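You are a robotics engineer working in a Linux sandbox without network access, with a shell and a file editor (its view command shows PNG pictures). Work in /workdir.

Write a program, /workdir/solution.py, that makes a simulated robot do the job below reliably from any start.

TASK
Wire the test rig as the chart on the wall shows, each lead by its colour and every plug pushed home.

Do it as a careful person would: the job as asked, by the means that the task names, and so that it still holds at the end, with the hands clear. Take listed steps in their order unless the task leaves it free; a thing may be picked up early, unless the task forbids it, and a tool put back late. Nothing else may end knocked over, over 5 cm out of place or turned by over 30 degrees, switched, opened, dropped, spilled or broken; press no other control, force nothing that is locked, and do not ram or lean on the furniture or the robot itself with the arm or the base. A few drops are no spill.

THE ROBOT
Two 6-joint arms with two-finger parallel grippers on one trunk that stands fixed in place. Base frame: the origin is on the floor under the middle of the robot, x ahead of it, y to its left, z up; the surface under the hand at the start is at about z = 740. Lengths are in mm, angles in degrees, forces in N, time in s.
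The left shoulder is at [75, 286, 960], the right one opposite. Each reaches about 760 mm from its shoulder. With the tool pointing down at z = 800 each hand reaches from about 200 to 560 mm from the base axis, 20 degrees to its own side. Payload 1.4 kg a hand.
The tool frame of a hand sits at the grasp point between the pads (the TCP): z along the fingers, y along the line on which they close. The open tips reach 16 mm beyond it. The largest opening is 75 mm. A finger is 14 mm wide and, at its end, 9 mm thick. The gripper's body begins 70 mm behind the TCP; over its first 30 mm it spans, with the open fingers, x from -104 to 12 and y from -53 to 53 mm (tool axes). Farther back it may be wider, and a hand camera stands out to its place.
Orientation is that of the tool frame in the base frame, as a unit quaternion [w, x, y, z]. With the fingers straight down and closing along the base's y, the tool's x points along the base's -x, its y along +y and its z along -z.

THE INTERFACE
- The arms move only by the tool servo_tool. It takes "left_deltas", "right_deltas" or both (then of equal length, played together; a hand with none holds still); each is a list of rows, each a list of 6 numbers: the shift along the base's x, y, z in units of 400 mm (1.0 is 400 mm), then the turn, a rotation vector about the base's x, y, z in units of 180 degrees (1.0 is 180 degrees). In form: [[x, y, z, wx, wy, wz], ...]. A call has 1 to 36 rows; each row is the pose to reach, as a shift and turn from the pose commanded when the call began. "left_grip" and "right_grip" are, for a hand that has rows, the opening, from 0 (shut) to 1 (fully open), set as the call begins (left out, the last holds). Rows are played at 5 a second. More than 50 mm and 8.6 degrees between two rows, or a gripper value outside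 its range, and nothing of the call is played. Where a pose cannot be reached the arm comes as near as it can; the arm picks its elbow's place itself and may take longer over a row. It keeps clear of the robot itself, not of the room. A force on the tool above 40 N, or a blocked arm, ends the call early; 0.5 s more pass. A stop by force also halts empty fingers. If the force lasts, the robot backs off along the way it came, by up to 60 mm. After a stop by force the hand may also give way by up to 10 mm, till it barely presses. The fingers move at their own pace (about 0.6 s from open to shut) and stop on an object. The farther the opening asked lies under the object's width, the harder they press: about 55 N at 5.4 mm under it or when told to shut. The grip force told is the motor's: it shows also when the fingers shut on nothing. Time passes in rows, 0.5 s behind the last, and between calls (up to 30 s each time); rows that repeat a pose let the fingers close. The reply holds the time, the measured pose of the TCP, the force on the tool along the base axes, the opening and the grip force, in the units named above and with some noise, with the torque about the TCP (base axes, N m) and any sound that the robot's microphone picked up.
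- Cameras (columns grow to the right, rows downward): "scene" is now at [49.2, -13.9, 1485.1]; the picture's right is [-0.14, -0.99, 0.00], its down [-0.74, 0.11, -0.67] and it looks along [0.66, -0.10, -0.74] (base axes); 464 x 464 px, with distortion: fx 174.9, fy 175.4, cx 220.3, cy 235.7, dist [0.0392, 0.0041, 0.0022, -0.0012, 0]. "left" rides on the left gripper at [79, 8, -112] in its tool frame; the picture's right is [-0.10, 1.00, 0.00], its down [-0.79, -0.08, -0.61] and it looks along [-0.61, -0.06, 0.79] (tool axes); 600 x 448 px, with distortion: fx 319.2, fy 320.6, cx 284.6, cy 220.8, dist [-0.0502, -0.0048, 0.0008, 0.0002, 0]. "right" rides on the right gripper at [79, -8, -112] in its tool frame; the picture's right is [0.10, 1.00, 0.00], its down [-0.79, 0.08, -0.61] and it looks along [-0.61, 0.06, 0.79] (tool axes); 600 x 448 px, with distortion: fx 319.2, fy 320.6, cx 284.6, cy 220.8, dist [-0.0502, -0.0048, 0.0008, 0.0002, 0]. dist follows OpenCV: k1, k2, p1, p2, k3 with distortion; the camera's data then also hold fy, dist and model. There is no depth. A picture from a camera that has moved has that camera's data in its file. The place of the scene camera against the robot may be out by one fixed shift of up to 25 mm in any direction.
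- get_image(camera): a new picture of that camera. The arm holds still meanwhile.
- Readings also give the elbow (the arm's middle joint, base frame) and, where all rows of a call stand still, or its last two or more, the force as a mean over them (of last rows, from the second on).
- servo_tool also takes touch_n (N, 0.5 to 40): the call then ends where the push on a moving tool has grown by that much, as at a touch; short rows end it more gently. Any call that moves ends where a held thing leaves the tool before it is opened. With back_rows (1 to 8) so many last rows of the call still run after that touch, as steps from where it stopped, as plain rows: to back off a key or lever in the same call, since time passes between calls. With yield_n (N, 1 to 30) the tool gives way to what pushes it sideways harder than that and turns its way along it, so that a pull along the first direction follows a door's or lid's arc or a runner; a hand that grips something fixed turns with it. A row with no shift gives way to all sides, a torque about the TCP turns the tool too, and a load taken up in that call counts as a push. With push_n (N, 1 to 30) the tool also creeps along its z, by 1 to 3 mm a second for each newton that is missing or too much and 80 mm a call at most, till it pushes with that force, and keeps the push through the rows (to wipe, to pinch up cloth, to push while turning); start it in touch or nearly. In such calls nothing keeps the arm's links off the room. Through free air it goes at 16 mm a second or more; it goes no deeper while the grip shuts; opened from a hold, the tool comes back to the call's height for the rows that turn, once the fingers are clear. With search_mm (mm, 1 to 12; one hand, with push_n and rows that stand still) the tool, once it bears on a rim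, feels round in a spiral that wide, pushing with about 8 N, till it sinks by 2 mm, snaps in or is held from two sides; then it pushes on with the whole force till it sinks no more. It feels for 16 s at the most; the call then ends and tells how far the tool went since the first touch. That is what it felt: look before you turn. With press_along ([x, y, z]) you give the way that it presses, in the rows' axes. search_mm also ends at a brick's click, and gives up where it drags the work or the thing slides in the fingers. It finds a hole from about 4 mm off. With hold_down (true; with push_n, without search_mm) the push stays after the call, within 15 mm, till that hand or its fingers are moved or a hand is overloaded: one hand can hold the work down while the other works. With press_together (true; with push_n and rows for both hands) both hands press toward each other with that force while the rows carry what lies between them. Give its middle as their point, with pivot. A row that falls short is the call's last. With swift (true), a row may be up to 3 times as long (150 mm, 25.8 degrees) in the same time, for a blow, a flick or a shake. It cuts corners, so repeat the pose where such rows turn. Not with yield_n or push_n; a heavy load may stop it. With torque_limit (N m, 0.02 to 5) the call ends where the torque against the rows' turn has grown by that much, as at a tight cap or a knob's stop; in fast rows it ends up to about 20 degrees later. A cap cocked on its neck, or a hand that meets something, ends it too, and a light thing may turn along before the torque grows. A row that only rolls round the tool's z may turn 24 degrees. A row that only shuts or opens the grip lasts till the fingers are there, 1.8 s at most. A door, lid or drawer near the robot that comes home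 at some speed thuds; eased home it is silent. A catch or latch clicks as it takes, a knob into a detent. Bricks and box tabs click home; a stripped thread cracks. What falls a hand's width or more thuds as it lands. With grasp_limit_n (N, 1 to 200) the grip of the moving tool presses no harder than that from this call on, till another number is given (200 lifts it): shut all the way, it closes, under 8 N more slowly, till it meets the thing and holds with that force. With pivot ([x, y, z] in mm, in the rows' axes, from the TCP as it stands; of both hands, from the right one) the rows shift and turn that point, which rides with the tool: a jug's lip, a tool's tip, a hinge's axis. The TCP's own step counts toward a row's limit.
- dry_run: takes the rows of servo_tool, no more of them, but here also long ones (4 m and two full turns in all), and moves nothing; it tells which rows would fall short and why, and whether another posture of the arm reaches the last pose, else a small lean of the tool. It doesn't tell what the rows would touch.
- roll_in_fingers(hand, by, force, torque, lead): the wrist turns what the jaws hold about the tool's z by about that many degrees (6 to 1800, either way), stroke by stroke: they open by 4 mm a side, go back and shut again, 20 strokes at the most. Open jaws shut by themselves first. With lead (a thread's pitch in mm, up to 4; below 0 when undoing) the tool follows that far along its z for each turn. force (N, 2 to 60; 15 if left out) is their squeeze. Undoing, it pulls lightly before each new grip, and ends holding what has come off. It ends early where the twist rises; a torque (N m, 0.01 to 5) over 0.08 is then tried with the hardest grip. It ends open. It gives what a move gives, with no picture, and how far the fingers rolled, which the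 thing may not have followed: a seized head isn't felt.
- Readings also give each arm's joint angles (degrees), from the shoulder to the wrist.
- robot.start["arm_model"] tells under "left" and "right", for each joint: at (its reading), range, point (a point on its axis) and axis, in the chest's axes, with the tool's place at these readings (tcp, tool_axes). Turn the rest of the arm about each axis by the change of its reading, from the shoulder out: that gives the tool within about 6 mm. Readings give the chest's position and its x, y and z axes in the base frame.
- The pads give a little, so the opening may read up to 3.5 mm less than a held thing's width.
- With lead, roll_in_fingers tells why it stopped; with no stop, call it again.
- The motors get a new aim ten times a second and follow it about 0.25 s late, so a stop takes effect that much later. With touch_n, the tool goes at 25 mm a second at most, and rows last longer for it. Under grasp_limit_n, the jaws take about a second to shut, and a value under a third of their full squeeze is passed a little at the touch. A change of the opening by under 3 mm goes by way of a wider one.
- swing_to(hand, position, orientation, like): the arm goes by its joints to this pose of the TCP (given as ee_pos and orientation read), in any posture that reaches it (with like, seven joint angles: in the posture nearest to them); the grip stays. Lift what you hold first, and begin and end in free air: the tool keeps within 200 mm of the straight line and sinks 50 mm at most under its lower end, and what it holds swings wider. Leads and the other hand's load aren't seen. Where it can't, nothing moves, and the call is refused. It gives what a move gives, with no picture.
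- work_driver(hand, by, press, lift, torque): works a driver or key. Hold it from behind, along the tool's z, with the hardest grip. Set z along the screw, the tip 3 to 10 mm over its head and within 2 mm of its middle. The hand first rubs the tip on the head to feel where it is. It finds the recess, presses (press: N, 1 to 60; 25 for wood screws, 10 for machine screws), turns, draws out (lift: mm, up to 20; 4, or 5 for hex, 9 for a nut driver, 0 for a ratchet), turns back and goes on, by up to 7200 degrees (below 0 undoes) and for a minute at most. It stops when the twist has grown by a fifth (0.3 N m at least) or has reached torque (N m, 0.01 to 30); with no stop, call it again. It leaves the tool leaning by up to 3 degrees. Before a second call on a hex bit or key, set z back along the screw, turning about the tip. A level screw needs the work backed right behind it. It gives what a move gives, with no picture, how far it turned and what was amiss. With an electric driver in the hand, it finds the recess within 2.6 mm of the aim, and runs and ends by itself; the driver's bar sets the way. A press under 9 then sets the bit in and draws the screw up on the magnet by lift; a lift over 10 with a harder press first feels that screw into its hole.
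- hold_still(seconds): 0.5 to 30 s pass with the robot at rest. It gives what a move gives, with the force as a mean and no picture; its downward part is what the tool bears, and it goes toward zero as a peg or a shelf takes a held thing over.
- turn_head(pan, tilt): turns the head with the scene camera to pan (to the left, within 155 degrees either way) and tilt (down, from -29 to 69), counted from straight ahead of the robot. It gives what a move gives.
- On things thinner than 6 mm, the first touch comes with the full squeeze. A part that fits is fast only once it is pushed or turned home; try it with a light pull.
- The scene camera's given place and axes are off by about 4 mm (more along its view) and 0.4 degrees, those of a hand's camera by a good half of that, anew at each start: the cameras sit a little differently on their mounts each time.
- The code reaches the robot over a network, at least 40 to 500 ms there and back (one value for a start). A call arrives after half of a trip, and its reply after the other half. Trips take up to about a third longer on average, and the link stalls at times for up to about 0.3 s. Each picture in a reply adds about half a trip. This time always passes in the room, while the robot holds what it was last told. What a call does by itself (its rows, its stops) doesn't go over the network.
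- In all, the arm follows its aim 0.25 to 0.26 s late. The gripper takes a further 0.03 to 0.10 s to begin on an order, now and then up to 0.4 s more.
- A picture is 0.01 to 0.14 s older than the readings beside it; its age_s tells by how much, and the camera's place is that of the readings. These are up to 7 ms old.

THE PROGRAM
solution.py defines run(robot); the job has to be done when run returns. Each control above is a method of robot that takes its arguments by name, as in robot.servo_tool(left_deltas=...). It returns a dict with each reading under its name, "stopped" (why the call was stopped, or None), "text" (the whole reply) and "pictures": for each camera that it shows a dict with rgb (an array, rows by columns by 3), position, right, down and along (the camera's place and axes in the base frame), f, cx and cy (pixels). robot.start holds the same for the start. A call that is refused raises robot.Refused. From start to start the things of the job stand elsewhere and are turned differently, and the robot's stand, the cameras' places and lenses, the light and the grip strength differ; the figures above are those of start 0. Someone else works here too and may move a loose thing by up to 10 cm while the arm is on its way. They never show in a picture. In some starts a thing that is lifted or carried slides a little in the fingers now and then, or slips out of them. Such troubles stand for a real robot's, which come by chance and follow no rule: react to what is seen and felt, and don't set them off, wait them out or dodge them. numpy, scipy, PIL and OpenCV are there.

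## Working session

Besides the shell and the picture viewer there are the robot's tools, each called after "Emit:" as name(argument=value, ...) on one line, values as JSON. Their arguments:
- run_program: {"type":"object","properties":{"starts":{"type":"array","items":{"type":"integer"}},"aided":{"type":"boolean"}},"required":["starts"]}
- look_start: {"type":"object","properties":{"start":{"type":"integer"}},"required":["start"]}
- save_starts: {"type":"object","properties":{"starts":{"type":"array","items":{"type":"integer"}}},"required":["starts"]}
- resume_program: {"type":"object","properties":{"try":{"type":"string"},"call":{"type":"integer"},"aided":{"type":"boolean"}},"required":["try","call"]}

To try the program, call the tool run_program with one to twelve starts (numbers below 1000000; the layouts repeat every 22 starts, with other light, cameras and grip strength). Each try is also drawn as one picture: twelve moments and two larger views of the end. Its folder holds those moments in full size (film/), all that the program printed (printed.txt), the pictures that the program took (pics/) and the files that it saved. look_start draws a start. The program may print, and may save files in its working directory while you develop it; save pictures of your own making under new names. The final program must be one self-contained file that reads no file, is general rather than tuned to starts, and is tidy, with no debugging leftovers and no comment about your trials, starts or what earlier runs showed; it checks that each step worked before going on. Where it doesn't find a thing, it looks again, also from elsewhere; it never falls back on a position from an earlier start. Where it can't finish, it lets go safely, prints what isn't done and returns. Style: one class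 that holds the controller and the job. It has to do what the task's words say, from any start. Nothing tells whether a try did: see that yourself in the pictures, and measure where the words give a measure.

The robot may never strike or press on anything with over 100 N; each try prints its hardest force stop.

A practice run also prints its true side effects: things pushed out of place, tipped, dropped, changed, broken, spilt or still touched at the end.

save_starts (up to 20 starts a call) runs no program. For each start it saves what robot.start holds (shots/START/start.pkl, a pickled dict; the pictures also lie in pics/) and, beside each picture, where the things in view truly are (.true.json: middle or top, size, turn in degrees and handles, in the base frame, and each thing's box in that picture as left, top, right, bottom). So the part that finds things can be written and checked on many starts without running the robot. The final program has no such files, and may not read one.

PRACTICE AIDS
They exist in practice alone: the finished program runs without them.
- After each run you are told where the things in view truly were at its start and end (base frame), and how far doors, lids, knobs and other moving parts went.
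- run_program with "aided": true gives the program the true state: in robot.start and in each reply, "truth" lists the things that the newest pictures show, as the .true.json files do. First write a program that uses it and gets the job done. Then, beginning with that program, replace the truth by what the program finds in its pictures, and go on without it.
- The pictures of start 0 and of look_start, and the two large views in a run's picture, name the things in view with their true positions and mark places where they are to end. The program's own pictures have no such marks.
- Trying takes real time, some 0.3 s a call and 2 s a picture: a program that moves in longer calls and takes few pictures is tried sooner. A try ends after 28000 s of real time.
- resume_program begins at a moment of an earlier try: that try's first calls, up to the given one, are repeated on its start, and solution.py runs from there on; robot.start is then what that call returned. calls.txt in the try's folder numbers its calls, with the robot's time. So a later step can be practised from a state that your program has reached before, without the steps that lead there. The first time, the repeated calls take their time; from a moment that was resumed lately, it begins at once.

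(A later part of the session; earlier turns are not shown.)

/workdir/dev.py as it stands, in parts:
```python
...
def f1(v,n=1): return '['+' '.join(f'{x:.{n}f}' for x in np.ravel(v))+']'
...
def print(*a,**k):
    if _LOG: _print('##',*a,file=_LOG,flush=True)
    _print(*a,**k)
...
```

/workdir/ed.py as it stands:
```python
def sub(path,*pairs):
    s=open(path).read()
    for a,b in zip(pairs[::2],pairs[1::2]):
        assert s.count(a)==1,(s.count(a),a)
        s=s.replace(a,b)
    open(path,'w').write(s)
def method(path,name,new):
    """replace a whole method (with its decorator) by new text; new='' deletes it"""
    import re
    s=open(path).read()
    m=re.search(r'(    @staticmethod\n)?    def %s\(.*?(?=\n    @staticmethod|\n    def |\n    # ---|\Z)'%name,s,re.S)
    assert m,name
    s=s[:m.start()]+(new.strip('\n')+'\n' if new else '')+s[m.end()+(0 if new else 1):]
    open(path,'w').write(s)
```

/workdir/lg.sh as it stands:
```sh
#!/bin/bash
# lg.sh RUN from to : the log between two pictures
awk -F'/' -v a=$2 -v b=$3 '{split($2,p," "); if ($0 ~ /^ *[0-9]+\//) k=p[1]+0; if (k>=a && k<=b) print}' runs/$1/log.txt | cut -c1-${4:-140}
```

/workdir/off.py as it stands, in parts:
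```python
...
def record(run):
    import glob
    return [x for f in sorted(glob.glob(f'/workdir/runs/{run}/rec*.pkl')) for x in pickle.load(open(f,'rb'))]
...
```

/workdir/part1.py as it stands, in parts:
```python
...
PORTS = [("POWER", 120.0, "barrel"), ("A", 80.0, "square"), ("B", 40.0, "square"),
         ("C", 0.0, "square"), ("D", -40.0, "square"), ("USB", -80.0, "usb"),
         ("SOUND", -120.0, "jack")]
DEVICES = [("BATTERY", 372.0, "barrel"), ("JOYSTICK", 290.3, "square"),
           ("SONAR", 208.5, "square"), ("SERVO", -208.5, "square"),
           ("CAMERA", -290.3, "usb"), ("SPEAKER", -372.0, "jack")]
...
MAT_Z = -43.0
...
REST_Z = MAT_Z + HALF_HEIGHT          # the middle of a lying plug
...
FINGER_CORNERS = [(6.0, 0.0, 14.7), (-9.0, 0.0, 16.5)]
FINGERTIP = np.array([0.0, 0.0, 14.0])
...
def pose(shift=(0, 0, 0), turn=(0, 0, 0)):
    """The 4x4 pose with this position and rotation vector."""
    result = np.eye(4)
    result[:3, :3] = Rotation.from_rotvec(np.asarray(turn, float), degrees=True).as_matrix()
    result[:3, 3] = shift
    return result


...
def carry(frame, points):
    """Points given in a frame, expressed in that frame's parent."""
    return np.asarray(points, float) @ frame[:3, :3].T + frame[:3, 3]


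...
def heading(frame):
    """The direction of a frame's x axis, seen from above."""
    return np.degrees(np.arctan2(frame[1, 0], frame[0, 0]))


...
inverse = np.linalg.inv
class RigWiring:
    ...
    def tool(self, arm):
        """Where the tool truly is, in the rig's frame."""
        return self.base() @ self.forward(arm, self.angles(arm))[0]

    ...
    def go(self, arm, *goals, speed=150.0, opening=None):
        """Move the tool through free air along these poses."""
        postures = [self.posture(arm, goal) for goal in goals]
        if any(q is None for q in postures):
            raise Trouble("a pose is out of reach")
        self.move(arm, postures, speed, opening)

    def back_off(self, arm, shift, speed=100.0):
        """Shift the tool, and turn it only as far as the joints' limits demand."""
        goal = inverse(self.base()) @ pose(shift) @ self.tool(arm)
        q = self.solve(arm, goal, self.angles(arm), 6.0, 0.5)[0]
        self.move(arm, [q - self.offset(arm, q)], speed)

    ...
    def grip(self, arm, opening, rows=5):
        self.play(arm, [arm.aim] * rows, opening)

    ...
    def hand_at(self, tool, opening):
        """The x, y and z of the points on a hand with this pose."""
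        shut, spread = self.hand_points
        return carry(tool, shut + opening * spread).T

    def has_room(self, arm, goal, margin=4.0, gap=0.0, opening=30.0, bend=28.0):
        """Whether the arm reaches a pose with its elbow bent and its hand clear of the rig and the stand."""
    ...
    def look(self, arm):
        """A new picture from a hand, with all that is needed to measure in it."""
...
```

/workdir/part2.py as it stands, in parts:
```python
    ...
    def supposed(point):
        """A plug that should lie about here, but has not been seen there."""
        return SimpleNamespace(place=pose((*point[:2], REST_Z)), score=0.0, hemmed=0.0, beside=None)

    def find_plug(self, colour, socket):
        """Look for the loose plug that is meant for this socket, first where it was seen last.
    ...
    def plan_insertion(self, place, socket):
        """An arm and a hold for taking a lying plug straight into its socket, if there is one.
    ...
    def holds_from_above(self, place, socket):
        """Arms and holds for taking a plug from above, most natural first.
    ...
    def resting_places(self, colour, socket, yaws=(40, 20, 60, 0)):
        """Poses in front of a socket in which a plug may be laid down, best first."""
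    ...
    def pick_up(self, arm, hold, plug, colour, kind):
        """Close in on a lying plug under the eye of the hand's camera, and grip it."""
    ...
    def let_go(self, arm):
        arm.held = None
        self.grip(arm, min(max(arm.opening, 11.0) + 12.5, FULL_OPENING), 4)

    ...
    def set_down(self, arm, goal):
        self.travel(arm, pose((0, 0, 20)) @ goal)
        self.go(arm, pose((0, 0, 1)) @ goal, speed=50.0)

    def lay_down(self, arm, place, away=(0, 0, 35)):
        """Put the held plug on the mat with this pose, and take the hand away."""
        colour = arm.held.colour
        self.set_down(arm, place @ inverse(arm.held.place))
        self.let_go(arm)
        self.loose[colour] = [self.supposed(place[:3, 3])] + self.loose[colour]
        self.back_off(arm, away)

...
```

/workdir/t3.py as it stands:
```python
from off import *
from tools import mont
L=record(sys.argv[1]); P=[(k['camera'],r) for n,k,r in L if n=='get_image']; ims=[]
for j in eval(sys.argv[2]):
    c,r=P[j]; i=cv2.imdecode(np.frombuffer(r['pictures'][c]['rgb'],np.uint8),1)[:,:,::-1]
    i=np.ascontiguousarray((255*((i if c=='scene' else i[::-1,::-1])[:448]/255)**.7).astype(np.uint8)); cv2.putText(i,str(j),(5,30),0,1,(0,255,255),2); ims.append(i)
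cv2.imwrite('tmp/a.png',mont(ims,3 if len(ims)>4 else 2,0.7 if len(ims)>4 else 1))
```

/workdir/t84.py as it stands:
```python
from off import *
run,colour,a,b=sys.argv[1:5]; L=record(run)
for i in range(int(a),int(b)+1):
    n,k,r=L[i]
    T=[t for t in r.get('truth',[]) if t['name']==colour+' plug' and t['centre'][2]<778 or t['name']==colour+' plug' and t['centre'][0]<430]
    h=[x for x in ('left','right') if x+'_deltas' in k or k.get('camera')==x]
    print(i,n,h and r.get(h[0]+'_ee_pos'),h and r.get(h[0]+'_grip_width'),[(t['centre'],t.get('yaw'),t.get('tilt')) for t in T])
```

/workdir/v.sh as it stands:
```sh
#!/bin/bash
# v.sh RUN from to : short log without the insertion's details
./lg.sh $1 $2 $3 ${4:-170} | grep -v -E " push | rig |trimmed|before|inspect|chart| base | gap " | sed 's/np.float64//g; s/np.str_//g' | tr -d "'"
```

```bash
cd /workdir && ./v.sh 041_start140 25 33;  python t84.py 041_start140 yellow 84 117 | cut -c1-170; python t3.py 041_start140 "[27,28,29,30,32,33,35,37,38]"; grep -H "width 1[012]\.\|taking" runs/0[34]*/log.txt | grep -A1 -E "taking (blue|yellow|green|white)" | grep "width" | grep -v 041_start140 | cut -c1-100
```

```text
  72/ 26   held 0.9 52 [0.4 1.0 -1.3]
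  76/ 26   heard snap
  82/ 27 ===== yellow JOYSTICK clock 164.8 real 124
  84/ 28 seen yellow [-46 394] [([-39 315], 106, [0.96 0.00])]
  86/ 29 taking yellow left [-65 -7 -156] (to, [-120 290], 70, False)
  88/ 30   hover ([-41.5 309.7 -35.4], 110, [0.72 0.55])
  90/ 31   at [-40.5 311.3 -35.8] 113 0.6 miss [-1.2 2.3 13.4]
  92/ 32   at [-42.0 311.2 -36.2] 113 0.5 miss [-0.1 0.9 -0.2]
  93/ 32   width 11.4 52.2
  93/ 32   tip over [-120 290] 70 -1
 100/ 33 seen yellow [-120 290] [([-103 319], 120, [1.00 0.00]), ([-161 45], -84, [0.98 0.00])]
84 get_image None None [([464.0, 167.0, 748.0], -117.0, 90), ([344.0, -97.0, 746.0], -167.0, 90)]
85 servo_tool [318.3, 124.1, 927.1] 0.0 [([464.0, 167.0, 748.0], -117.0, 90), ([344.0, -97.0, 746.0], -167.0, 90)]
86 get_image None None [([464.0, 167.0, 748.0], -117.0, 90), ([344.0, -97.0, 746.0], -167.0, 90)]
87 servo_tool [463.9, 168.8, 807.6] 31.0 [([464.0, 167.0, 748.0], -117.0, 90), ([344.0, -97.0, 746.0], -167.0, 90)]
88 get_image None None [([464.0, 167.0, 748.0], -117.0, 90), ([344.0, -97.0, 746.0], -167.0, 90)]
89 servo_tool [461.4, 161.0, 773.6] 31.0 [([464.0, 167.0, 748.0], -117.0, 90), ([344.0, -97.0, 746.0], -167.0, 90)]
90 get_image None None [([464.0, 167.0, 748.0], -117.0, 90), ([344.0, -97.0, 746.0], -167.0, 90)]
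91 servo_tool [460.6, 162.4, 759.6] 31.0 [([464.0, 167.0, 748.0], -117.0, 90), ([344.0, -97.0, 746.0], -167.0, 90)]
92 get_image None None [([464.0, 167.0, 748.0], -117.0, 90), ([344.0, -97.0, 746.0], -167.0, 90)]
93 servo_tool [461.1, 161.7, 760.0] 11.4 [([462.0, 165.0, 749.0], -79.0, 89), ([344.0, -97.0, 746.0], -168.0, 90)]
94 servo_tool [376.5, 150.8, 781.9] 11.4 [([382.0, 149.0, 774.0], -21.0, 89), ([345.0, -101.0, 748.0], 37.0, 90)]
95 servo_tool [382.6, 147.9, 765.9] 11.4 [([389.0, 148.0, 758.0], -21.0, 89), ([345.0, -101.0, 748.0], 73.0, 90)]
96 servo_tool [385.0, 146.9, 768.9] 23.6 [([395.0, 164.0, 753.0], -15.0, 73), ([344.0, -102.0, 748.0], 170.0, 90)]
97 servo_tool [365.6, 155.6, 777.6] 23.6 [([399.0, 169.0, 751.0], -64.0, 75), ([344.0, -102.0, 748.0], 170.0, 90)]
98 servo_tool [362.6, 156.3, 844.2] 23.6 [([399.0, 169.0, 751.0], -64.0, 75), ([344.0, -102.0, 748.0], 170.0, 90)]
99 servo_tool [338.1, 124.8, 931.0] 0.0 [([399.0, 169.0, 751.0], -64.0, 75), ([344.0, -102.0, 748.0], 170.0, 90)]
100 get_image None None [([399.0, 169.0, 751.0], -64.0, 75), ([344.0, -102.0, 748.0], 170.0, 90)]
101 servo_tool [319.9, 124.6, 927.3] 0.0 [([399.0, 169.0, 751.0], -64.0, 75), ([344.0, -102.0, 748.0], 170.0, 90)]
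102 get_image None None [([399.0, 169.0, 751.0], -64.0, 75), ([344.0, -102.0, 748.0], 170.0, 90)]
103 servo_tool [406.8, 166.7, 811.1] 37.9 [([399.0, 169.0, 751.0], -64.0, 75), ([344.0, -102.0, 748.0], 170.0, 90)]
104 get_image None None [([399.0, 169.0, 751.0], -64.0, 75), ([344.0, -102.0, 748.0], 170.0, 90)]
105 servo_tool [400.7, 170.2, 773.8] 37.9 [([399.0, 169.0, 751.0], -64.0, 75), ([344.0, -102.0, 748.0], 170.0, 90)]
106 get_image None None [([399.0, 169.0, 751.0], -64.0, 75), ([344.0, -102.0, 748.0], 170.0, 90)]
107 servo_tool [401.6, 170.8, 759.8] 37.9 [([399.0, 169.0, 751.0], -64.0, 75), ([344.0, -102.0, 748.0], 170.0, 90)]
108 get_image None None [([399.0, 169.0, 751.0], -64.0, 75), ([344.0, -102.0, 748.0], 170.0, 90)]
109 servo_tool [401.9, 171.1, 759.5] 11.8 [([401.0, 168.0, 752.0], -87.0, 75), ([344.0, -102.0, 748.0], 168.0, 90)]
110 servo_tool [414.1, 142.4, 763.2] 11.7 [([414.0, 142.0, 755.0], -87.0, 75), ([328.0, -103.0, 747.0], 176.0, 90)]
111 servo_tool [382.2, 147.6, 783.4] 11.7 [([383.0, 141.0, 778.0], -69.0, 80), ([331.0, -98.0, 748.0], 12.0, 90)]
112 servo_tool [384.1, 147.4, 766.4] 11.7 [([385.0, 141.0, 761.0], -69.0, 81), ([331.0, -98.0, 748.0], 14.0, 90)]
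113 servo_tool [386.7, 146.7, 768.5] 24.7 [([395.0, 145.0, 760.0], -67.0, 53), ([330.0, -100.0, 748.0], 85.0, 90)]
114 servo_tool [372.6, 161.8, 775.2] 24.7 [([386.0, 157.0, 759.0], -54.0, 53), ([330.0, -100.0, 748.0], 88.0, 90)]
115 servo_tool [373.1, 162.1, 846.5] 24.7 [([387.0, 159.0, 752.0], -30.0, 73), ([330.0, -100.0, 748.0], 95.0, 90)]
116 servo_tool [337.6, 124.9, 939.7] 0.2 [([387.0, 159.0, 752.0], -30.0, 73), ([330.0, -100.0, 748.0], 95.0, 90)]
117 get_image None None [([387.0, 159.0, 752.0], -30.0, 73), ([330.0, -100.0, 748.0], 95.0, 90)]
runs/030_start50/log.txt:  91/ 40   width 11.2 58.6
runs/030_start50/log.txt: 259/ 92   width 11.2 58.6
runs/030_start57/log.txt:  42/ 18   width 11.2 51.0
runs/030_start58/log.txt: 106/ 37   width 11.5 51.3
runs/030_start60/log.txt:  42/ 18   width 11.1 54.1
runs/032_start85/log.txt: 491/149   width 10.7 50.2
runs/034_start96/log.txt: 106/ 36   width 11.6 52.2
runs/034_start96/log.txt: 122/ 41   width 11.6 51.8
runs/034_start96/log.txt: 210/ 66   width 11.8 51.9
runs/034_start96/log.txt: 225/ 70   width 11.6 51.6
runs/034_start96/log.txt: 240/ 74   width 11.7 52.1
runs/034_start96/log.txt: 255/ 78   width 12.1 51.9
runs/034_start96/log.txt: 270/ 82   width 11.7 51.8
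runs/034_start96/log.txt: 285/ 86   width 11.8 51.9
runs/034_start96/log.txt: 302/ 90   width 11.4 52.1
runs/034_start96/log.txt: 557/160   width 11.4 51.9
```

View /workdir/tmp/a.png

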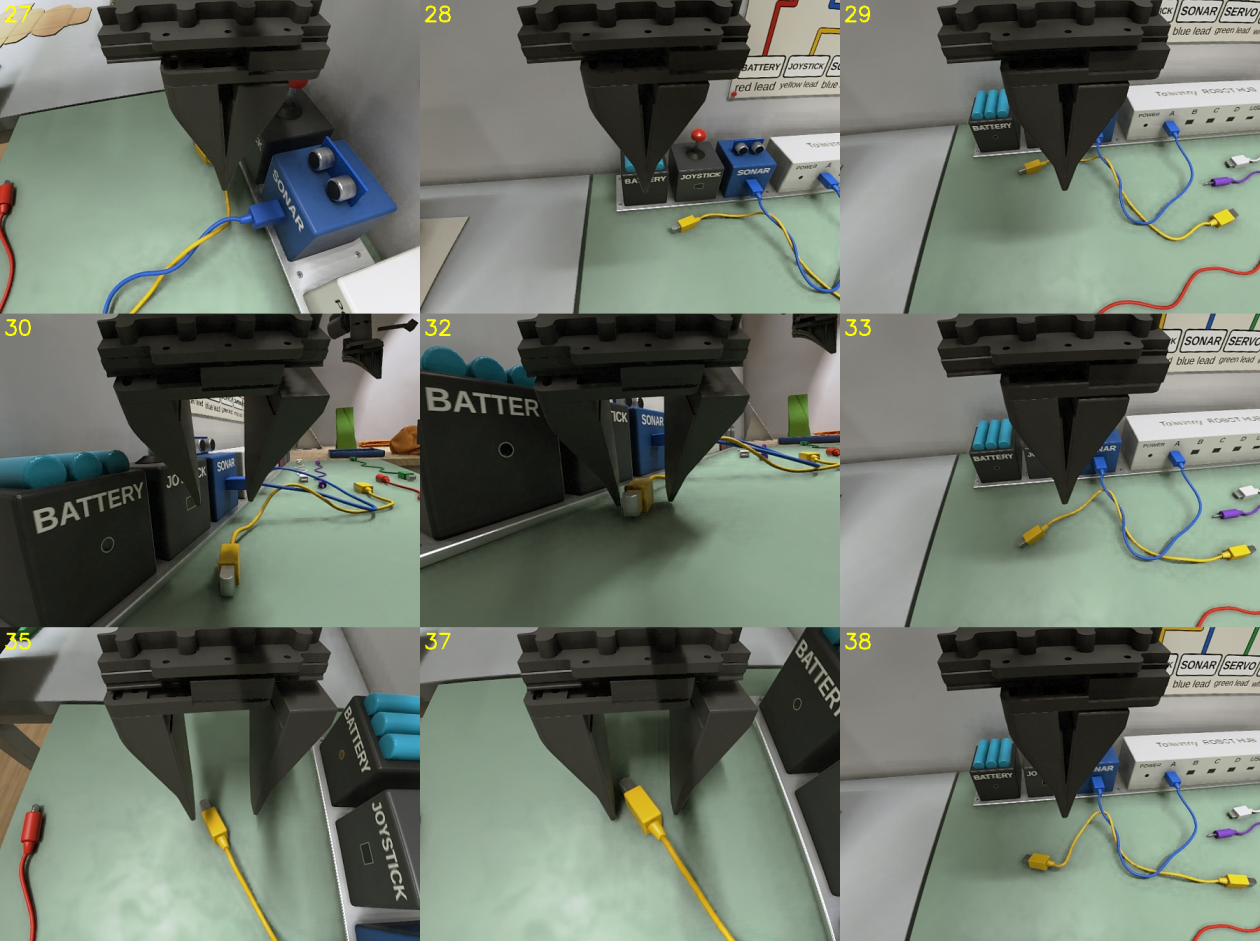

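```bash
cd /workdir && cat res.py; sed -n 186,191p runs/041_start140/calls.txt
```

```text
# python res.py RUN PIC JOBFILE : builds a solution.py that goes on from just before that picture; prints the call to resume at
import sys,pickle,base64,zlib,re
run,k,job=sys.argv[1],int(sys.argv[2]),sys.argv[3]
snap=dict(pickle.load(open(f'runs/{run}/snaps.pkl','rb')))[k]
calls=[int(l.split()[0]) for l in open(f'runs/{run}/calls.txt') if 'get_image' in l]
src=''.join(open(f).read() for f in ('part1.py','part2.py','dev.py'))+f'''
import base64,zlib
def run(robot):
    global _LOG; _LOG=open('log.txt','w')
    globals()['MOST_TRIES']=6
    rec=Rec(robot); w=object.__new__(RigWiring); w.__dict__.update(_pk.loads(zlib.decompress(base64.b64decode({base64.b64encode(zlib.compress(snap))!r}))))
    w.robot=rec; w.reply=robot.start; w.rig_edges=w.make_rig_edges(); w.hand_points=w.make_hand_points(); upgrade(w)
    try: job(w)
    except Exception: _tb.print_exc(); print(_tb.format_exc())
    finally: rec.save(); _pk.dump(w.__dict__.get('snaps'),open('snaps.pkl','wb')); print('clock',w.reply['clock'],'calls',rec.n,'pics',rec.pics,'real',round(_time.time()-_T0))
'''+open(job).read()
open('solution.py','w').write(src); print('resume',run,'at call',calls[k]-1)
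186 394.4 s servo_tool
187 396.2 s servo_tool
188 399.8 s servo_tool
189 400.0 s get_image
190 405.3 s servo_tool
191 405.5 s get_image
```

```bash
cd /workdir && cat > job9.py <<'E'
def job(w):
    S={s[0]:s for s in PORTS+DEVICES}; socket=S['B']; colour='yellow'
    def show(tag):
        T=[(t['centre'],t.get('yaw'),t.get('tilt')) for t in w.robot.last.get('truth',[]) if t['name']=='yellow plug' and t['centre'][2]<778]
        print(tag,T,f1(carry(w.tool(w.busy),FINGERTIP)),w.busy.opening)
    def roll(arm,side):
        hand=w.tool(arm); place=hand@arm.held.place; arm.held=None
        across=side*place[:3,1]*(1,1,0)
        w.grip(arm,19.0,3); show('open')
        low=carry(hand,FINGER_CORNERS)[:,2].min()-MAT_Z
        w.go(arm,pose((0,0,24-low))@hand,speed=60.0); show('up')
        w.grip(arm,0.0,3)
        w.go(arm,pose((0,0,12.5-low))@hand,speed=30.0); show('on')
        for d in (8,16,24):
            w.go(arm,pose(d*across+(0,0,12.5-low))@hand,speed=30.0); show('side%d'%d)
        w.back_off(arm,(0,0,30)); show('away')
    for side in (1,-1,1,-1):
        plug=w.find_plug(colour,socket); direct=w.plan_insertion(plug.place,socket)
        arm,hold=direct or next(w.holds_from_above(plug.place,socket))[:2]
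        w.pick_up(arm,hold,plug,colour,'square'); show('held')
        if not arm.held.on_edge:
            print('flat'); break
        w.go(arm,pose((0,0,REST_Z+2-(w.tool(arm)@arm.held.place)[2,3]))@w.tool(arm),speed=40.0)
        print('side',side); roll(arm,side); w.loose[colour]=[plug]
E
python res.py 041_start140 53 job9.py
```

```text
resume 041_start140 at call 188
```

Emit:
resume_program(try="041_start140", call=188, aided=true)

```text
start 140: the program ran to its end; ended at 545 s after 76 calls; force stops 0; side effects: none; picture: runs/042_start140/film.png
truly, at the start (base frame, mm): red lead middle [269.0, -11.0, 743.0]; red plug middle [239.0, 161.0, 746.0], turned 10.0 degrees; red plug middle [300.0, -183.0, 746.0], turned -170.0 degrees; yellow lead middle [400.0, 81.0, 744.0]; yellow plug middle [461.0, 245.0, 746.0], turned -16.0 degrees; yellow plug middle [355.0, -87.0, 746.0], turned 174.0 degrees; blue lead middle [426.0, 86.0, 743.0]; blue plug middle [401.0, 262.0, 746.0], turned 1.0 degrees; blue plug middle [448.0, -90.0, 746.0], turned -177.0 degrees; green lead middle [276.0, -389.0, 743.0]; green plug middle [252.0, -214.0, 746.0], turned 8.0 degrees; green plug middle [300.0, -564.0, 746.0], turned -172.0 degrees; white lead middle [456.0, -357.0, 743.0]; white plug middle [438.0, -183.0, 746.0], turned 6.0 degrees; white plug middle [473.0, -530.0, 746.0], turned -174.0 degrees; purple lead middle [408.0, -302.0, 743.0]
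truly, at the end (base frame, mm): red lead middle [269.0, -11.0, 743.0]; red plug middle [239.0, 161.0, 746.0], turned 10.0 degrees; red plug middle [300.0, -183.0, 746.0], turned -170.0 degrees; yellow lead middle [409.0, 58.0, 763.0]; yellow plug middle [495.0, 140.0, 782.0], turned -90.0 degrees; yellow plug middle [300.0, -36.0, 748.0], turned -157.0 degrees; blue lead middle [407.0, 3.0, 762.0]; blue plug middle [495.0, 59.0, 782.0], turned -91.0 degrees; blue plug middle [495.0, -70.0, 782.0], turned -90.0 degrees; green lead middle [276.0, -389.0, 743.0]; green plug middle [252.0, -214.0, 746.0], turned 8.0 degrees; green plug middle [300.0, -564.0, 746.0], turned -172.0 degrees; white lead middle [456.0, -357.0, 743.0]; white plug middle [438.0, -183.0, 746.0], turned 6.0 degrees; white plug middle [473.0, -530.0, 746.0], turned -174.0 degrees; purple lead middle [408.0, -302.0, 743.0]
held [([362.0, -54.0, 751.0], 169.0, 90)] [-146.5 98.7 -32.2] 11.5
side 1
open [([363.0, -61.0, 748.0], -137.0, 90)] [-146.1 97.3 -33.5] 18.5
up [([363.0, -61.0, 748.0], -152.0, 90)] [-143.9 97.0 -13.0] 18.5
on [([364.0, -62.0, 748.0], 59.0, 90)] [-142.0 93.8 -17.9] 0.0
side8 [([364.0, -62.0, 748.0], 22.0, 90)] [-135.2 94.2 -18.9] 0.0
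side16 [([353.0, -68.0, 748.0], -156.0, 90)] [-130.3 103.3 -25.4] 0.0
side24 [([353.0, -68.0, 748.0], -156.0, 90)] [-123.7 109.1 -25.8] 0.0
away [([353.0, -68.0, 748.0], -156.0, 90)] [-123.3 108.8 4.1] 0.0
held [([345.0, -40.0, 753.0], -39.0, 90)] [-162.8 113.1 -30.9] 11.7
side -1
open [([341.0, -45.0, 748.0], -6.0, 90)] [-165.9 114.4 -35.0] 18.5
up [([336.0, -55.0, 748.0], -156.0, 90)] [-163.2 114.4 -13.8] 18.5
on [([333.0, -56.0, 751.0], 89.0, 100)] [-167.0 116.4 -26.7] 0.0
side8 [([330.0, -59.0, 748.0], -164.0, 90)] [-171.9 115.0 -26.1] 0.0
side16 [([328.0, -60.0, 748.0], -171.0, 90)] [-180.8 113.1 -26.4] 0.0
side24 [([328.0, -61.0, 748.0], -166.0, 90)] [-190.0 111.2 -27.3] 0.0
away [([328.0, -61.0, 748.0], -166.0, 90)] [-188.6 109.4 4.9] 0.0
held [([326.0, -31.0, 751.0], 167.0, 90)] [-181.7 120.9 -31.9] 11.6
side 1
open [([324.0, -32.0, 748.0], -159.0, 90)] [-182.2 122.5 -34.2] 18.5
up [([314.0, -47.0, 748.0], -160.0, 90)] [-180.8 121.6 -14.3] 18.5
on [([314.0, -47.0, 749.0], 77.0, 93)] [-182.1 122.6 -24.6] 0.0
side8 [([315.0, -49.0, 748.0], -163.0, 90)] [-173.0 120.8 -25.4] 0.0
side16 [([315.0, -49.0, 748.0], -163.0, 90)] [-165.2 121.0 -25.3] 0.0
side24 [([315.0, -49.0, 748.0], -163.0, 90)] [-158.2 120.6 -26.0] 0.0
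away [([315.0, -49.0, 748.0], -163.0, 90)] [-157.4 121.4 3.1] 0.0
held [([320.0, -19.0, 751.0], -19.0, 90)] [-187.3 132.6 -32.5] 11.5
side -1
open [([315.0, -23.0, 749.0], -99.0, 90)] [-189.0 134.1 -35.0] 18.1
up [([303.0, -37.0, 748.0], -160.0, 90)] [-189.4 134.4 -14.9] 18.1
on [([303.0, -37.0, 748.0], -160.0, 90)] [-190.5 134.9 -25.6] 0.0
side8 [([300.0, -36.0, 748.0], -157.0, 90)] [-197.1 136.5 -26.6] 0.0
side16 [([300.0, -36.0, 748.0], -157.0, 90)] [-205.1 138.5 -25.7] 0.0
side24 [([300.0, -36.0, 748.0], -157.0, 90)] [-212.3 139.0 -25.9] 0.0
away [([300.0, -36.0, 748.0], -157.0, 90)] [-213.7 139.4 2.9] 0.0
clock 545.0 calls 76 pics 16 real 370
```

```bash
cd /workdir && cat > job9.py <<'E'
def job(w):
    S={s[0]:s for s in PORTS+DEVICES}; socket=S['B']; colour='yellow'
    def show(tag):
        T=[(t['centre'],t.get('yaw'),t.get('tilt')) for t in w.robot.last.get('truth',[]) if t['name']=='yellow plug' and t['centre'][2]<778]
        print(tag,T,f1(carry(w.tool(w.busy),FINGERTIP)),w.busy.opening,'low',round(w.hand_at(w.tool(w.busy),w.busy.opening)[2].min()-MAT_Z,1))
    def tip(arm,side):
        hand=inverse(arm.held.place)
        for spot in w.resting_places(colour,socket,(20,0,40,-20,60)):
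            tilted=spot@pose(turn=(55*side,0,0))
            tilted[2,3]+=MAT_Z-1-w.hand_at(tilted@hand,16.0)[2].min()
            if w.has_room(arm,pose((0,0,2))@tilted@hand,6.0,20.0) and w.has_room(arm,pose((0,0,22))@tilted@hand,6.0,20.0): break
        else: print('no spot'); return w.lay_down(arm,w.resting_places(colour,socket)[0])
        print('spot',f1(spot[:2,3],0),round(heading(spot)),f1(tilted[:3,3]))
        w.set_down(arm,tilted@hand); show('down'); w.look(arm)
        arm.held=None; w.grip(arm,16.0,4); show('open'); w.look(arm)
        for i in range(3):
            w.back_off(arm,spot[:3,:3]@(0,-7*side,2),40.0); show('out'); w.look(arm)
        w.back_off(arm,(0,0,30)); show('away')
        w.loose[colour]=[w.supposed(spot[:3,3])]
    for side in (-1,1,-1,1):
        plug=w.find_plug(colour,socket); direct=w.plan_insertion(plug.place,socket)
        arm,hold=direct or next(w.holds_from_above(plug.place,socket))[:2]
        w.pick_up(arm,hold,plug,colour,'square'); show('held')
        if not arm.held.on_edge:
            print('flat'); break
        print('side',side); tip(arm,side)
E
python res.py 041_start140 53 job9.py
```

```text
resume 041_start140 at call 188
```

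Emit:
resume_program(try="041_start140", call=188, aided=true)

```text
start 140: the program ran to its end; ended at 554 s after 95 calls; force stops 0; side effects: none; picture: runs/043_start140/film.png
truly, at the start (base frame, mm): red lead middle [269.0, -11.0, 743.0]; red plug middle [239.0, 161.0, 746.0], turned 10.0 degrees; red plug middle [300.0, -183.0, 746.0], turned -170.0 degrees; yellow lead middle [400.0, 81.0, 744.0]; yellow plug middle [461.0, 245.0, 746.0], turned -16.0 degrees; yellow plug middle [355.0, -87.0, 746.0], turned 174.0 degrees; blue lead middle [426.0, 86.0, 743.0]; blue plug middle [401.0, 262.0, 746.0], turned 1.0 degrees; blue plug middle [448.0, -90.0, 746.0], turned -177.0 degrees; green lead middle [276.0, -389.0, 743.0]; green plug middle [252.0, -214.0, 746.0], turned 8.0 degrees; green plug middle [300.0, -564.0, 746.0], turned -172.0 degrees; white lead middle [456.0, -357.0, 743.0]; white plug middle [438.0, -183.0, 746.0], turned 6.0 degrees; white plug middle [473.0, -530.0, 746.0], turned -174.0 degrees; purple lead middle [408.0, -302.0, 743.0]
truly, at the end (base frame, mm): red lead middle [269.0, -11.0, 743.0]; red plug middle [300.0, -183.0, 746.0], turned -170.0 degrees; yellow lead middle [414.0, 54.0, 768.0]; yellow plug middle [495.0, 140.0, 782.0], turned -90.0 degrees; yellow plug middle [417.0, -13.0, 746.0], turned -98.0 degrees; blue lead middle [408.0, -5.0, 760.0]; blue plug middle [495.0, 59.0, 782.0], turned -91.0 degrees; blue plug middle [495.0, -70.0, 782.0], turned -89.0 degrees; green lead middle [276.0, -389.0, 743.0]; green plug middle [252.0, -214.0, 746.0], turned 8.0 degrees; green plug middle [300.0, -564.0, 746.0], turned -172.0 degrees; white lead middle [456.0, -357.0, 743.0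]; white plug middle [438.0, -183.0, 746.0], turned 6.0 degrees; white plug middle [473.0, -530.0, 746.0], turned -174.0 degrees; purple lead middle [408.0, -303.0, 743.0]; purple plug middle [403.0, -127.0, 746.0], turned 4.0 degrees
held [([365.0, -54.0, 751.0], 111.0, 90)] [-144.5 99.2 -30.3] 11.7 low 7.8
side -1
spot [-150 40] -40 [-150.0 40.0 -30.8]
down [([355.0, -110.0, 755.0], 51.0, 90)] [-155.0 42.3 -26.2] 11.7 low 6.6
open [([327.0, -121.0, 748.0], 161.0, 90)] [-154.1 39.4 -19.5] 15.6 low 11.7
out [([327.0, -116.0, 748.0], 157.0, 90)] [-151.0 44.7 -19.3] 15.6 low 11.9
out [([327.0, -116.0, 748.0], 151.0, 90)] [-147.2 50.8 -19.3] 15.6 low 11.9
out [([327.0, -116.0, 748.0], 150.0, 90)] [-143.0 55.6 -18.1] 15.6 low 13.1
away [([327.0, -116.0, 748.0], 150.0, 90)] [-142.4 55.4 11.3] 15.6 low 42.4
held [([323.0, -86.0, 753.0], -74.0, 89)] [-184.9 66.2 -29.9] 11.5 low 8.0
side 1
spot [-90 70] -20 [-90.0 70.0 -32.2]
down [([413.0, -83.0, 757.0], -111.0, 92)] [-96.8 68.9 -25.8] 11.5 low 7.1
open [([413.0, -82.0, 758.0], -124.0, 101)] [-95.5 67.7 -23.3] 15.6 low 7.9
out [([409.0, -86.0, 758.0], -130.0, 99)] [-99.3 62.2 -22.8] 15.6 low 8.4
out [([407.0, -91.0, 759.0], -136.0, 101)] [-102.2 56.1 -19.5] 15.6 low 11.7
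out [([408.0, -92.0, 750.0], -122.0, 90)] [-104.5 49.4 -16.2] 15.5 low 15.1
away [([408.0, -92.0, 750.0], -122.0, 90)] [-104.5 49.0 14.8] 15.6 low 46.1
held [([383.0, -74.0, 751.0], -119.0, 90)] [-126.3 76.9 -29.3] 11.6 low 8.7
side -1
spot [-120 70] -40 [-120.0 70.0 -33.2]
down [([385.0, -77.0, 755.0], 50.0, 90)] [-124.0 73.7 -26.7] 11.6 low 6.2
open [([377.0, -88.0, 748.0], -137.0, 90)] [-124.3 72.1 -23.1] 16.0 low 7.9
out [([377.0, -88.0, 748.0], -137.0, 90)] [-119.8 78.3 -23.5] 16.0 low 7.5
out [([377.0, -88.0, 748.0], -135.0, 90)] [-115.0 83.0 -21.0] 16.0 low 10.0
out [([377.0, -88.0, 748.0], -132.0, 90)] [-110.3 87.6 -20.3] 16.0 low 10.7
away [([377.0, -88.0, 748.0], -133.0, 90)] [-110.3 88.6 9.9] 16.0 low 40.9
held [([362.0, -62.0, 751.0], -104.0, 90)] [-147.2 90.5 -31.3] 11.7 low 6.7
side 1
spot [-90 130] -40 [-90.0 130.0 -30.1]
down [([417.0, -18.0, 757.0], -131.0, 92)] [-92.4 134.5 -25.8] 11.7 low 7.1
open [([420.0, -4.0, 751.0], -94.0, 90)] [-90.2 132.7 -22.7] 15.7 low 8.5
out [([418.0, -12.0, 747.0], -98.0, 90)] [-95.5 127.0 -21.7] 15.7 low 9.5
out [([417.0, -13.0, 746.0], -98.0, 90)] [-99.9 121.2 -20.0] 15.7 low 11.2
out [([417.0, -13.0, 746.0], -98.0, 90)] [-104.4 114.7 -17.6] 15.7 low 13.6
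away [([417.0, -13.0, 746.0], -98.0, 90)] [-105.2 115.6 11.8] 15.7 low 43.0
clock 553.6 calls 95 pics 38 real 133
```

```bash
cd /workdir && cat > tmp/e1.py <<'E'
from ed import sub, method
method('part2.py','lay_down','''
    def lay_down(self, arm, place):
        """Put the held plug on the mat with this pose, and take the hand up."""
        colour = arm.held.colour
        self.set_down(arm, place @ inverse(arm.held.place))
        self.let_go(arm)
        self.loose[colour] = [self.supposed(place[:3, 3])] + self.loose[colour]
        self.back_off(arm, (0, 0, 35))
''')
method('part2.py','tip_over','''
    def tip_over(self, arm, place, socket, side):
        """Tilt a plug that was taken on its edge and let it slide out flat, where the hand has room for that.

        A twisted lead stands it up again unless it is tipped to the right side.
        """
        colour, hand = arm.held.colour, inverse(arm.held.place)
        spots = self.resting_places(colour, socket, (40, 20, 0, -20, 60))
        for sign, spot in itertools.product((side, -side), spots):
            tilted = spot @ pose(turn=(58 * sign, 0, 0)) @ hand
            tilted[2, 3] += MAT_Z + 3 - self.hand_at(tilted, 16.0)[2].min()
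            if all(self.has_room(arm, pose((0, 0, z)) @ tilted, 6.0, 20.0) for z in (0, 20)):
                self.note("  tip over", f1(spot[:2, 3], 0), round(heading(spot)), sign)  # dev
                self.set_down(arm, tilted)
                arm.held, self.loose[colour] = None, [self.supposed(spot[:3, 3])] + self.loose[colour]
                self.grip(arm, 16.0, 4)
                self.back_off(arm, spot[:3, :3] @ (0, -24 * sign, 6), 40.0)
                return
        self.lay_down(arm, place)
''')
E
PYTHONPATH=. python tmp/e1.py; cp final.py solution.py; ./v.sh 041_start142 83 150 150
```

```text
 289/ 83 ===== purple SOUND clock 674.5 real 608
 291/ 84 seen purple [-86 -63] [([-93 -93], 73, [1.17 0.00])]
 291/ 84 taking purple right [0 -45 0] 
 293/ 85   hover ([-94.0 -93.2 -35.8], 69, [0.68 0.46])
 295/ 86   at [-93.9 -91.7 -35.0] 71 0.63 miss [0.4 -2.1 13.3]
 297/ 87   at [-94.8 -91.2 -34.6] 70 0.62 miss [3.9 -7.7 2.7]
 299/ 88   at [-96.6 -89.6 -35.5] 71 0.86 miss [-2.7 1.3 10.4]
 301/ 89   at [-99.2 -88.3 -35.3] 72 0.72 miss [0.4 -3.0 0.9]
 302/ 89   width 11.7 50.0
 308/ 91   held 0.41 24 [0.1 0.5 -0.3]
 308/ 91   again [11.4 -2.6 14.4]
## purple plug for SOUND: something holds the purple plug back
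 317/ 92 ===== purple SOUND clock 737.3 real 712
 320/ 93 seen purple [-120 -90] [([-94 -80], 66, [1.09 0.00])]
 320/ 93 taking purple right [0 -45 0] 
 322/ 94   hover ([-93.7 -79.7 -36.2], 67, [1.03 0.78])
 324/ 95   at [-92.4 -77.9 -36.4] 67 0.86 miss [9.2 -19.7 24.5]
 326/ 96   at [-92.5 -77.3 -36.1] 67 0.88 miss [10.7 -21.1 14.4]
 328/ 97   at [-91.6 -77.1 -35.9] 67 0.91 miss [7.0 -15.0 19.8]
 330/ 98   at [-92.4 -76.6 -35.7] 68 0.88 miss [9.6 -18.7 14.4]
 332/ 99   at [-91.5 -77.1 -35.7] 67 0.89 miss [2.1 -8.3 15.2]
 334/100   at [-88.9 -77.7 -35.9] 67 0.88 miss [6.6 -6.2 7.0]
## purple plug for SOUND: the fingers did not get around the purple plug
 336/100 ===== green SERVO clock 770.6 real 768
 339/101 seen green [-269 -403] [([-267 -403], -99, [1.03 0.00]), ([-213 -61], 75, [0.73 0.00])]
 341/102 tug green [-267 -403] (right, [-255 -299], 30, -12, [3 25 12 83 30 35 87 70 4])
 345/103   lead 38 [0.0 -0.0 0.0] [16.3 4.4 10.2] width 0.0
## green plug for SERVO: the fingers did not shut on the green lead alone
 347/103 ===== green SERVO clock 795.3 real 791
 350/104 seen green [-267 -403] [([-210 -55], 83, [1.05 0.00]), ([-264 -404], -98, [1.01 0.00])]
 352/105 tug green [-264 -404] (right, [-232 -272], 70, -12, [6 24 12 75 29 35 84 68 4])
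 356/106   lead 38 [0.6 -0.2 0.0] [17.5 2.5 10.0] width 0.0
## green plug for SERVO: the fingers did not shut on the green lead alone
 358/106 ===== green D clock 819.8 real 813
 361/107 seen green [-210 -55] [([-212 -56], 81, [1.05 0.00])]
 361/107 taking green right [0 -45 0] 
 363/108   hover ([-211.5 -56.7 -34.4], 81, [1.07 0.85])
 365/109   at [-211.8 -56.3 -34.4] 81 0.74 miss [0.1 -22.4 22.1]
 367/110   at [-211.0 -56.5 -34.2] 81 0.89 miss [6.8 -21.8 13.8]
 369/111   at [-211.0 -56.0 -34.1] 81 0.74 miss [-0.2 -20.0 18.7]
 371/112   at [-210.3 -55.6 -33.4] 81 0.72 miss [4.5 -24.2 13.8]
 373/113   at [-210.1 -55.0 -33.1] 81 0.76 miss [-5.9 -12.5 12.0]
 375/114   at [-208.1 -55.1 -31.7] 81 0.58 miss [2.1 -17.8 8.7]
## green plug for D: the fingers did not get around the green plug
 376/114 ===== green D clock 854.7 real 840
 379/115 seen green [-212 -56] [([-208 -50], 79, [1.09 0.00])]
 379/115 taking green right [0 -45 0] 
 381/116   hover ([-206.7 -48.9 -34.9], 79, [1.07 0.84])
 383/117   at [-206.5 -48.9 -33.3] 79 0.78 miss [3.6 -16.9 20.7]
 385/118   at [-206.7 -49.0 -33.7] 80 0.89 miss [7.2 -22.5 13.8]
 387/119   at [-207.1 -48.9 -33.5] 80 0.71 miss [3.2 -14.6 19.2]
 389/120   at [-206.2 -48.4 -34.5] 80 0.72 miss [5.4 -17.7 14.2]
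 391/121   at [-205.0 -48.3 -33.6] 79 0.77 miss [-2.4 -11.8 14.1]
 393/122   at [-204.0 -48.1 -33.9] 78 0.67 miss [6.3 -16.8 13.6]
## green plug for D: the fingers did not get around the green plug
 394/122 ===== purple SOUND clock 888.7 real 866
 404/126 seen purple [-94 -80] [([-91 -81], 65, [1.10 0.01])]
 406/127 taking purple right [0 -30 0] (to, [-120 -90], 40, True)
 408/128   hover ([-91.1 -81.1 -36.1], 67, [1.08 0.84])
 410/129   at [-91.0 -81.3 -35.8] 67 0.83 miss [7.3 -12.5 19.8]
 412/130   at [-90.7 -80.7 -35.8] 67 0.8 miss [10.9 -14.9 13.7]
 414/131   at [-90.5 -80.5 -35.6] 67 0.82 miss [6.3 -10.1 18.6]
 416/132   at [-90.0 -79.9 -34.4] 67 0.81 miss [10.2 -14.2 12.8]
 418/133   at [-89.1 -79.8 -34.8] 67 0.78 miss [3.1 -5.8 15.1]
 420/134   at [-88.7 -79.5 -35.3] 67 0.83 miss [4.2 -5.1 2.3]
 421/134   width 11.0 49.9
 426/135   hover ([-100.4 -87.0 -36.0], 63, [0.86 0.70])
 428/136   at [-100.4 -87.0 -36.0] 63 None miss [4.8 -15.2 5.0]
 430/137   at [-100.4 -87.0 -36.0] 63 None miss [1.0 -12.9 3.0]
 432/138   at [-100.7 -87.4 -33.5] 63 0.58 miss [7.8 -4.1 1.1]
 434/139   at [-100.1 -87.8 -33.4] 63 0.58 miss [-4.8 -1.5 -1.0]
 435/139   width 4.1 50.0
## purple plug for SOUND: the fingers did not shut on the purple plug alone
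 437/139 ===== purple SOUND clock 981.9 real 955
 440/140 seen purple [-104 -95] [([-84 -80], 69, [1.11 0.04])]
 442/141 tug purple [-84 -80] (right, [-88 -140], -70, 10, [-2 -25 12 -93 -30 35 -96 -70 4])
 446/142   lead 39 [-4.5 -1.6 0.0] [19.4 3.9 9.3] width 0.1
## purple plug for SOUND: the fingers did not shut on the purple lead alone
 448/142 ===== green SERVO clock 1007.9 real 972
## While looking at SERVO: the arm was stopped: stopped in row 3 (right hand): the arm was blocked (forearm on something outside); the commanded pose 
 456/145 seen green [-264 -404] [([-267 -394], -102, [1.06 0.00])]
 458/146 tug green [-267 -394] (right, [-231 -234], -70, 10, [5 24 12 78 29 35 87 68 4])
## green plug for SERVO: the arm was stopped: stopped in row 1 (right hand): the force on the tool passed its limit at 40 N (the readings are from aft
 465/147 ===== green SERVO clock 1049.3 real 996
 468/148 seen green [-267 -394] [([-266 -394], -100, [1.10 0.00]), ([-203 -42], 78, [1.07 0.00])]
 470/149 tug green [-266 -394] (right, [-234 -234], -70, 10, [5 25 12 78 29 35 86 69 4])
## green plug for SERVO: the arm was stopped: stopped in row 1 (right hand): the force on the tool passed its limit at 40 N (the readings are from aft
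 477/150 ===== green D clock 1076.4 real 1011
```

```bash
cd /workdir && cat > t85.py <<'E'
from off import *
run,a,b=sys.argv[1:4]; L=record(run)
known=('clock','left_','right_','chest','head','pictures')
for i in range(int(a),int(b)+1):
    n,k,r=L[i]
    if n=='get_image': continue
    h=[x for x in ('left','right') if x+'_deltas' in k or k.get('hand')==x][0]
    extra=[l for l in r['text'].split('\n') if not l.startswith(known) and l.strip()]
    print(i,n,h,len(k.get(h+'_deltas',[])),r['clock'],r[h+'_ee_pos'],r[h+'_ft_force'],r[h+'_joint angles'],r['stopped'],extra)
E
python t85.py 041_start142 300 326 | cut -c1-260
```

```text
300 servo_tool right 5 698.1 [351.7, -153.9, 754.9] [0.0, -1.0, 2.5] [13.3, 25.6, 0.0, 143.9, -17.9, 53.2, -44.2] None ["right joints allow a turn about the tool's z of: [170.0, -70.0]"]
302 servo_tool right 6 701.1 [354.7, -150.1, 757.1] [-0.7, -5.5, 7.2] [13.3, 25.8, 0.0, 143.9, -19.2, 51.9, -44.9] None ["right joints allow a turn about the tool's z of: [170.0, -70.0]"]
303 servo_tool right 6 703.8 [371.6, -178.2, 772.6] [2.3, 1.0, -2.8] [7.2, 22.5, 0.0, 145.4, -19.6, 49.6, -51.5] None ["right joints allow a turn about the tool's z of: [180.0, -60.0]"]
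304 servo_tool right 26 710.0 [411.2, -170.7, 800.4] [0.7, 0.7, 1.9] [29.4, 19.3, 0.0, 142.0, -24.4, 116.4, 20.5] None ["right joints allow a turn about the tool's z of: [100.0, -140.0]"]
305 servo_tool right 6 712.1 [418.2, -170.5, 798.9] [0.9, 1.6, 0.5] [28.8, 20.6, 0.0, 140.9, -25.2, 116.0, 20.0] None ["right joints allow a turn about the tool's z of: [100.0, -140.0]"]
307 servo_tool right 7 715.1 [431.6, -171.3, 804.3] [-5.5, 1.3, 3.4] [27.5, 21.2, 0.0, 136.5, -20.1, 115.0, 18.5] None ["right joints allow a turn about the tool's z of: [100.0, -140.0]"]
309 servo_tool right 9 718.8 [432.1, -171.2, 803.6] [-11.9, -1.3, 6.0] [27.4, 21.3, 0.0, 135.9, -19.2, 114.7, 18.5] None ["right joints allow a turn about the tool's z of: [100.0, -140.0]"]
311 servo_tool right 8 722.0 [430.3, -170.3, 812.8] [2.4, -0.4, -1.9] [30.6, 21.1, 0.0, 134.8, -17.3, 121.6, 15.9] None ["right joints allow a turn about the tool's z of: [100.0, -140.0]"]
312 servo_tool right 20 727.0 [352.5, -148.1, 785.7] [-0.3, -0.1, 3.0] [25.4, 15.3, 0.0, 157.0, -39.8, 83.3, -9.7] None ["right joints allow a turn about the tool's z of: [130.0, -110.0]"]
313 servo_tool right 7 729.3 [351.0, -148.3, 766.5] [-0.3, 0.0, 3.0] [25.4, 21.6, 0.0, 157.4, -46.3, 83.5, -8.9] None ["right joints allow a turn about the tool's z of: [130.0, -110.0]"]
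314 servo_tool right 4 731.1 [350.6, -148.3, 765.4] [-0.9, 0.5, 2.8] [25.4, 22.0, 0.0, 157.5, -46.6, 83.2, -8.9] None ["right joints allow a turn about the tool's z of: [130.0, -110.0]"]
315 servo_tool right 8 733.6 [381.2, -150.0, 813.4] [0.6, -0.5, -3.0] [25.3, 11.4, 0.0, 153.2, -35.4, 87.3, -12.9] None ["right joints allow a turn about the tool's z of: [130.0, -100.0]"]
316 servo_tool right 4 735.6 [381.4, -150.1, 813.5] [0.6, 0.4, -3.6] [25.3, 11.4, 0.0, 153.2, -35.4, 87.2, -13.1] None ["right joints allow a turn about the tool's z of: [130.0, -100.0]"]
317 servo_tool right 4 737.3 [409.2, -151.6, 823.8] [-1.7, -0.9, 1.3] [25.3, 13.7, 0.0, 150.0, -38.1, 90.7, -17.4] None ["right joints allow a turn about the tool's z of: [140.0, -100.0]"]
318 servo_tool right 4 739.1 [422.7, -153.6, 842.3] [0.2, -1.3, -3.4] [26.0, 11.9, 0.0, 148.6, -37.3, 94.2, -20.6] None ["right joints allow a turn about the tool's z of: [140.0, -100.0]"]
319 servo_tool right 16 743.3 [329.5, -148.6, 936.5] [-3.2, -2.4, -0.2] [31.5, 16.6, 0.0, 95.3, 66.3, 93.3, -3.1] None ["right joints allow a turn about the tool's z of: [120.0, -120.0]"]
321 servo_tool right 17 748.5 [378.8, -145.1, 813.5] [-0.6, 0.5, 2.3] [15.4, 13.7, 0.0, 142.1, -12.9, 58.2, -37.8] None ["right joints allow a turn about the tool's z of: [160.0, -80.0]"]
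323 servo_tool right 8 751.8 [375.9, -141.5, 776.6] [0.3, -0.7, 2.0] [15.7, 22.5, 0.0, 143.0, -21.6, 57.2, -38.2] None ["right joints allow a turn about the tool's z of: [160.0, -80.0]"]
325 servo_tool right 6 754.6 [377.6, -140.6, 766.3] [-1.6, -1.2, 5.4] [15.8, 25.3, 0.0, 143.0, -24.8, 57.2, -37.9] None ["right joints allow a turn about the tool's z of: [160.0, -80.0]"]
```

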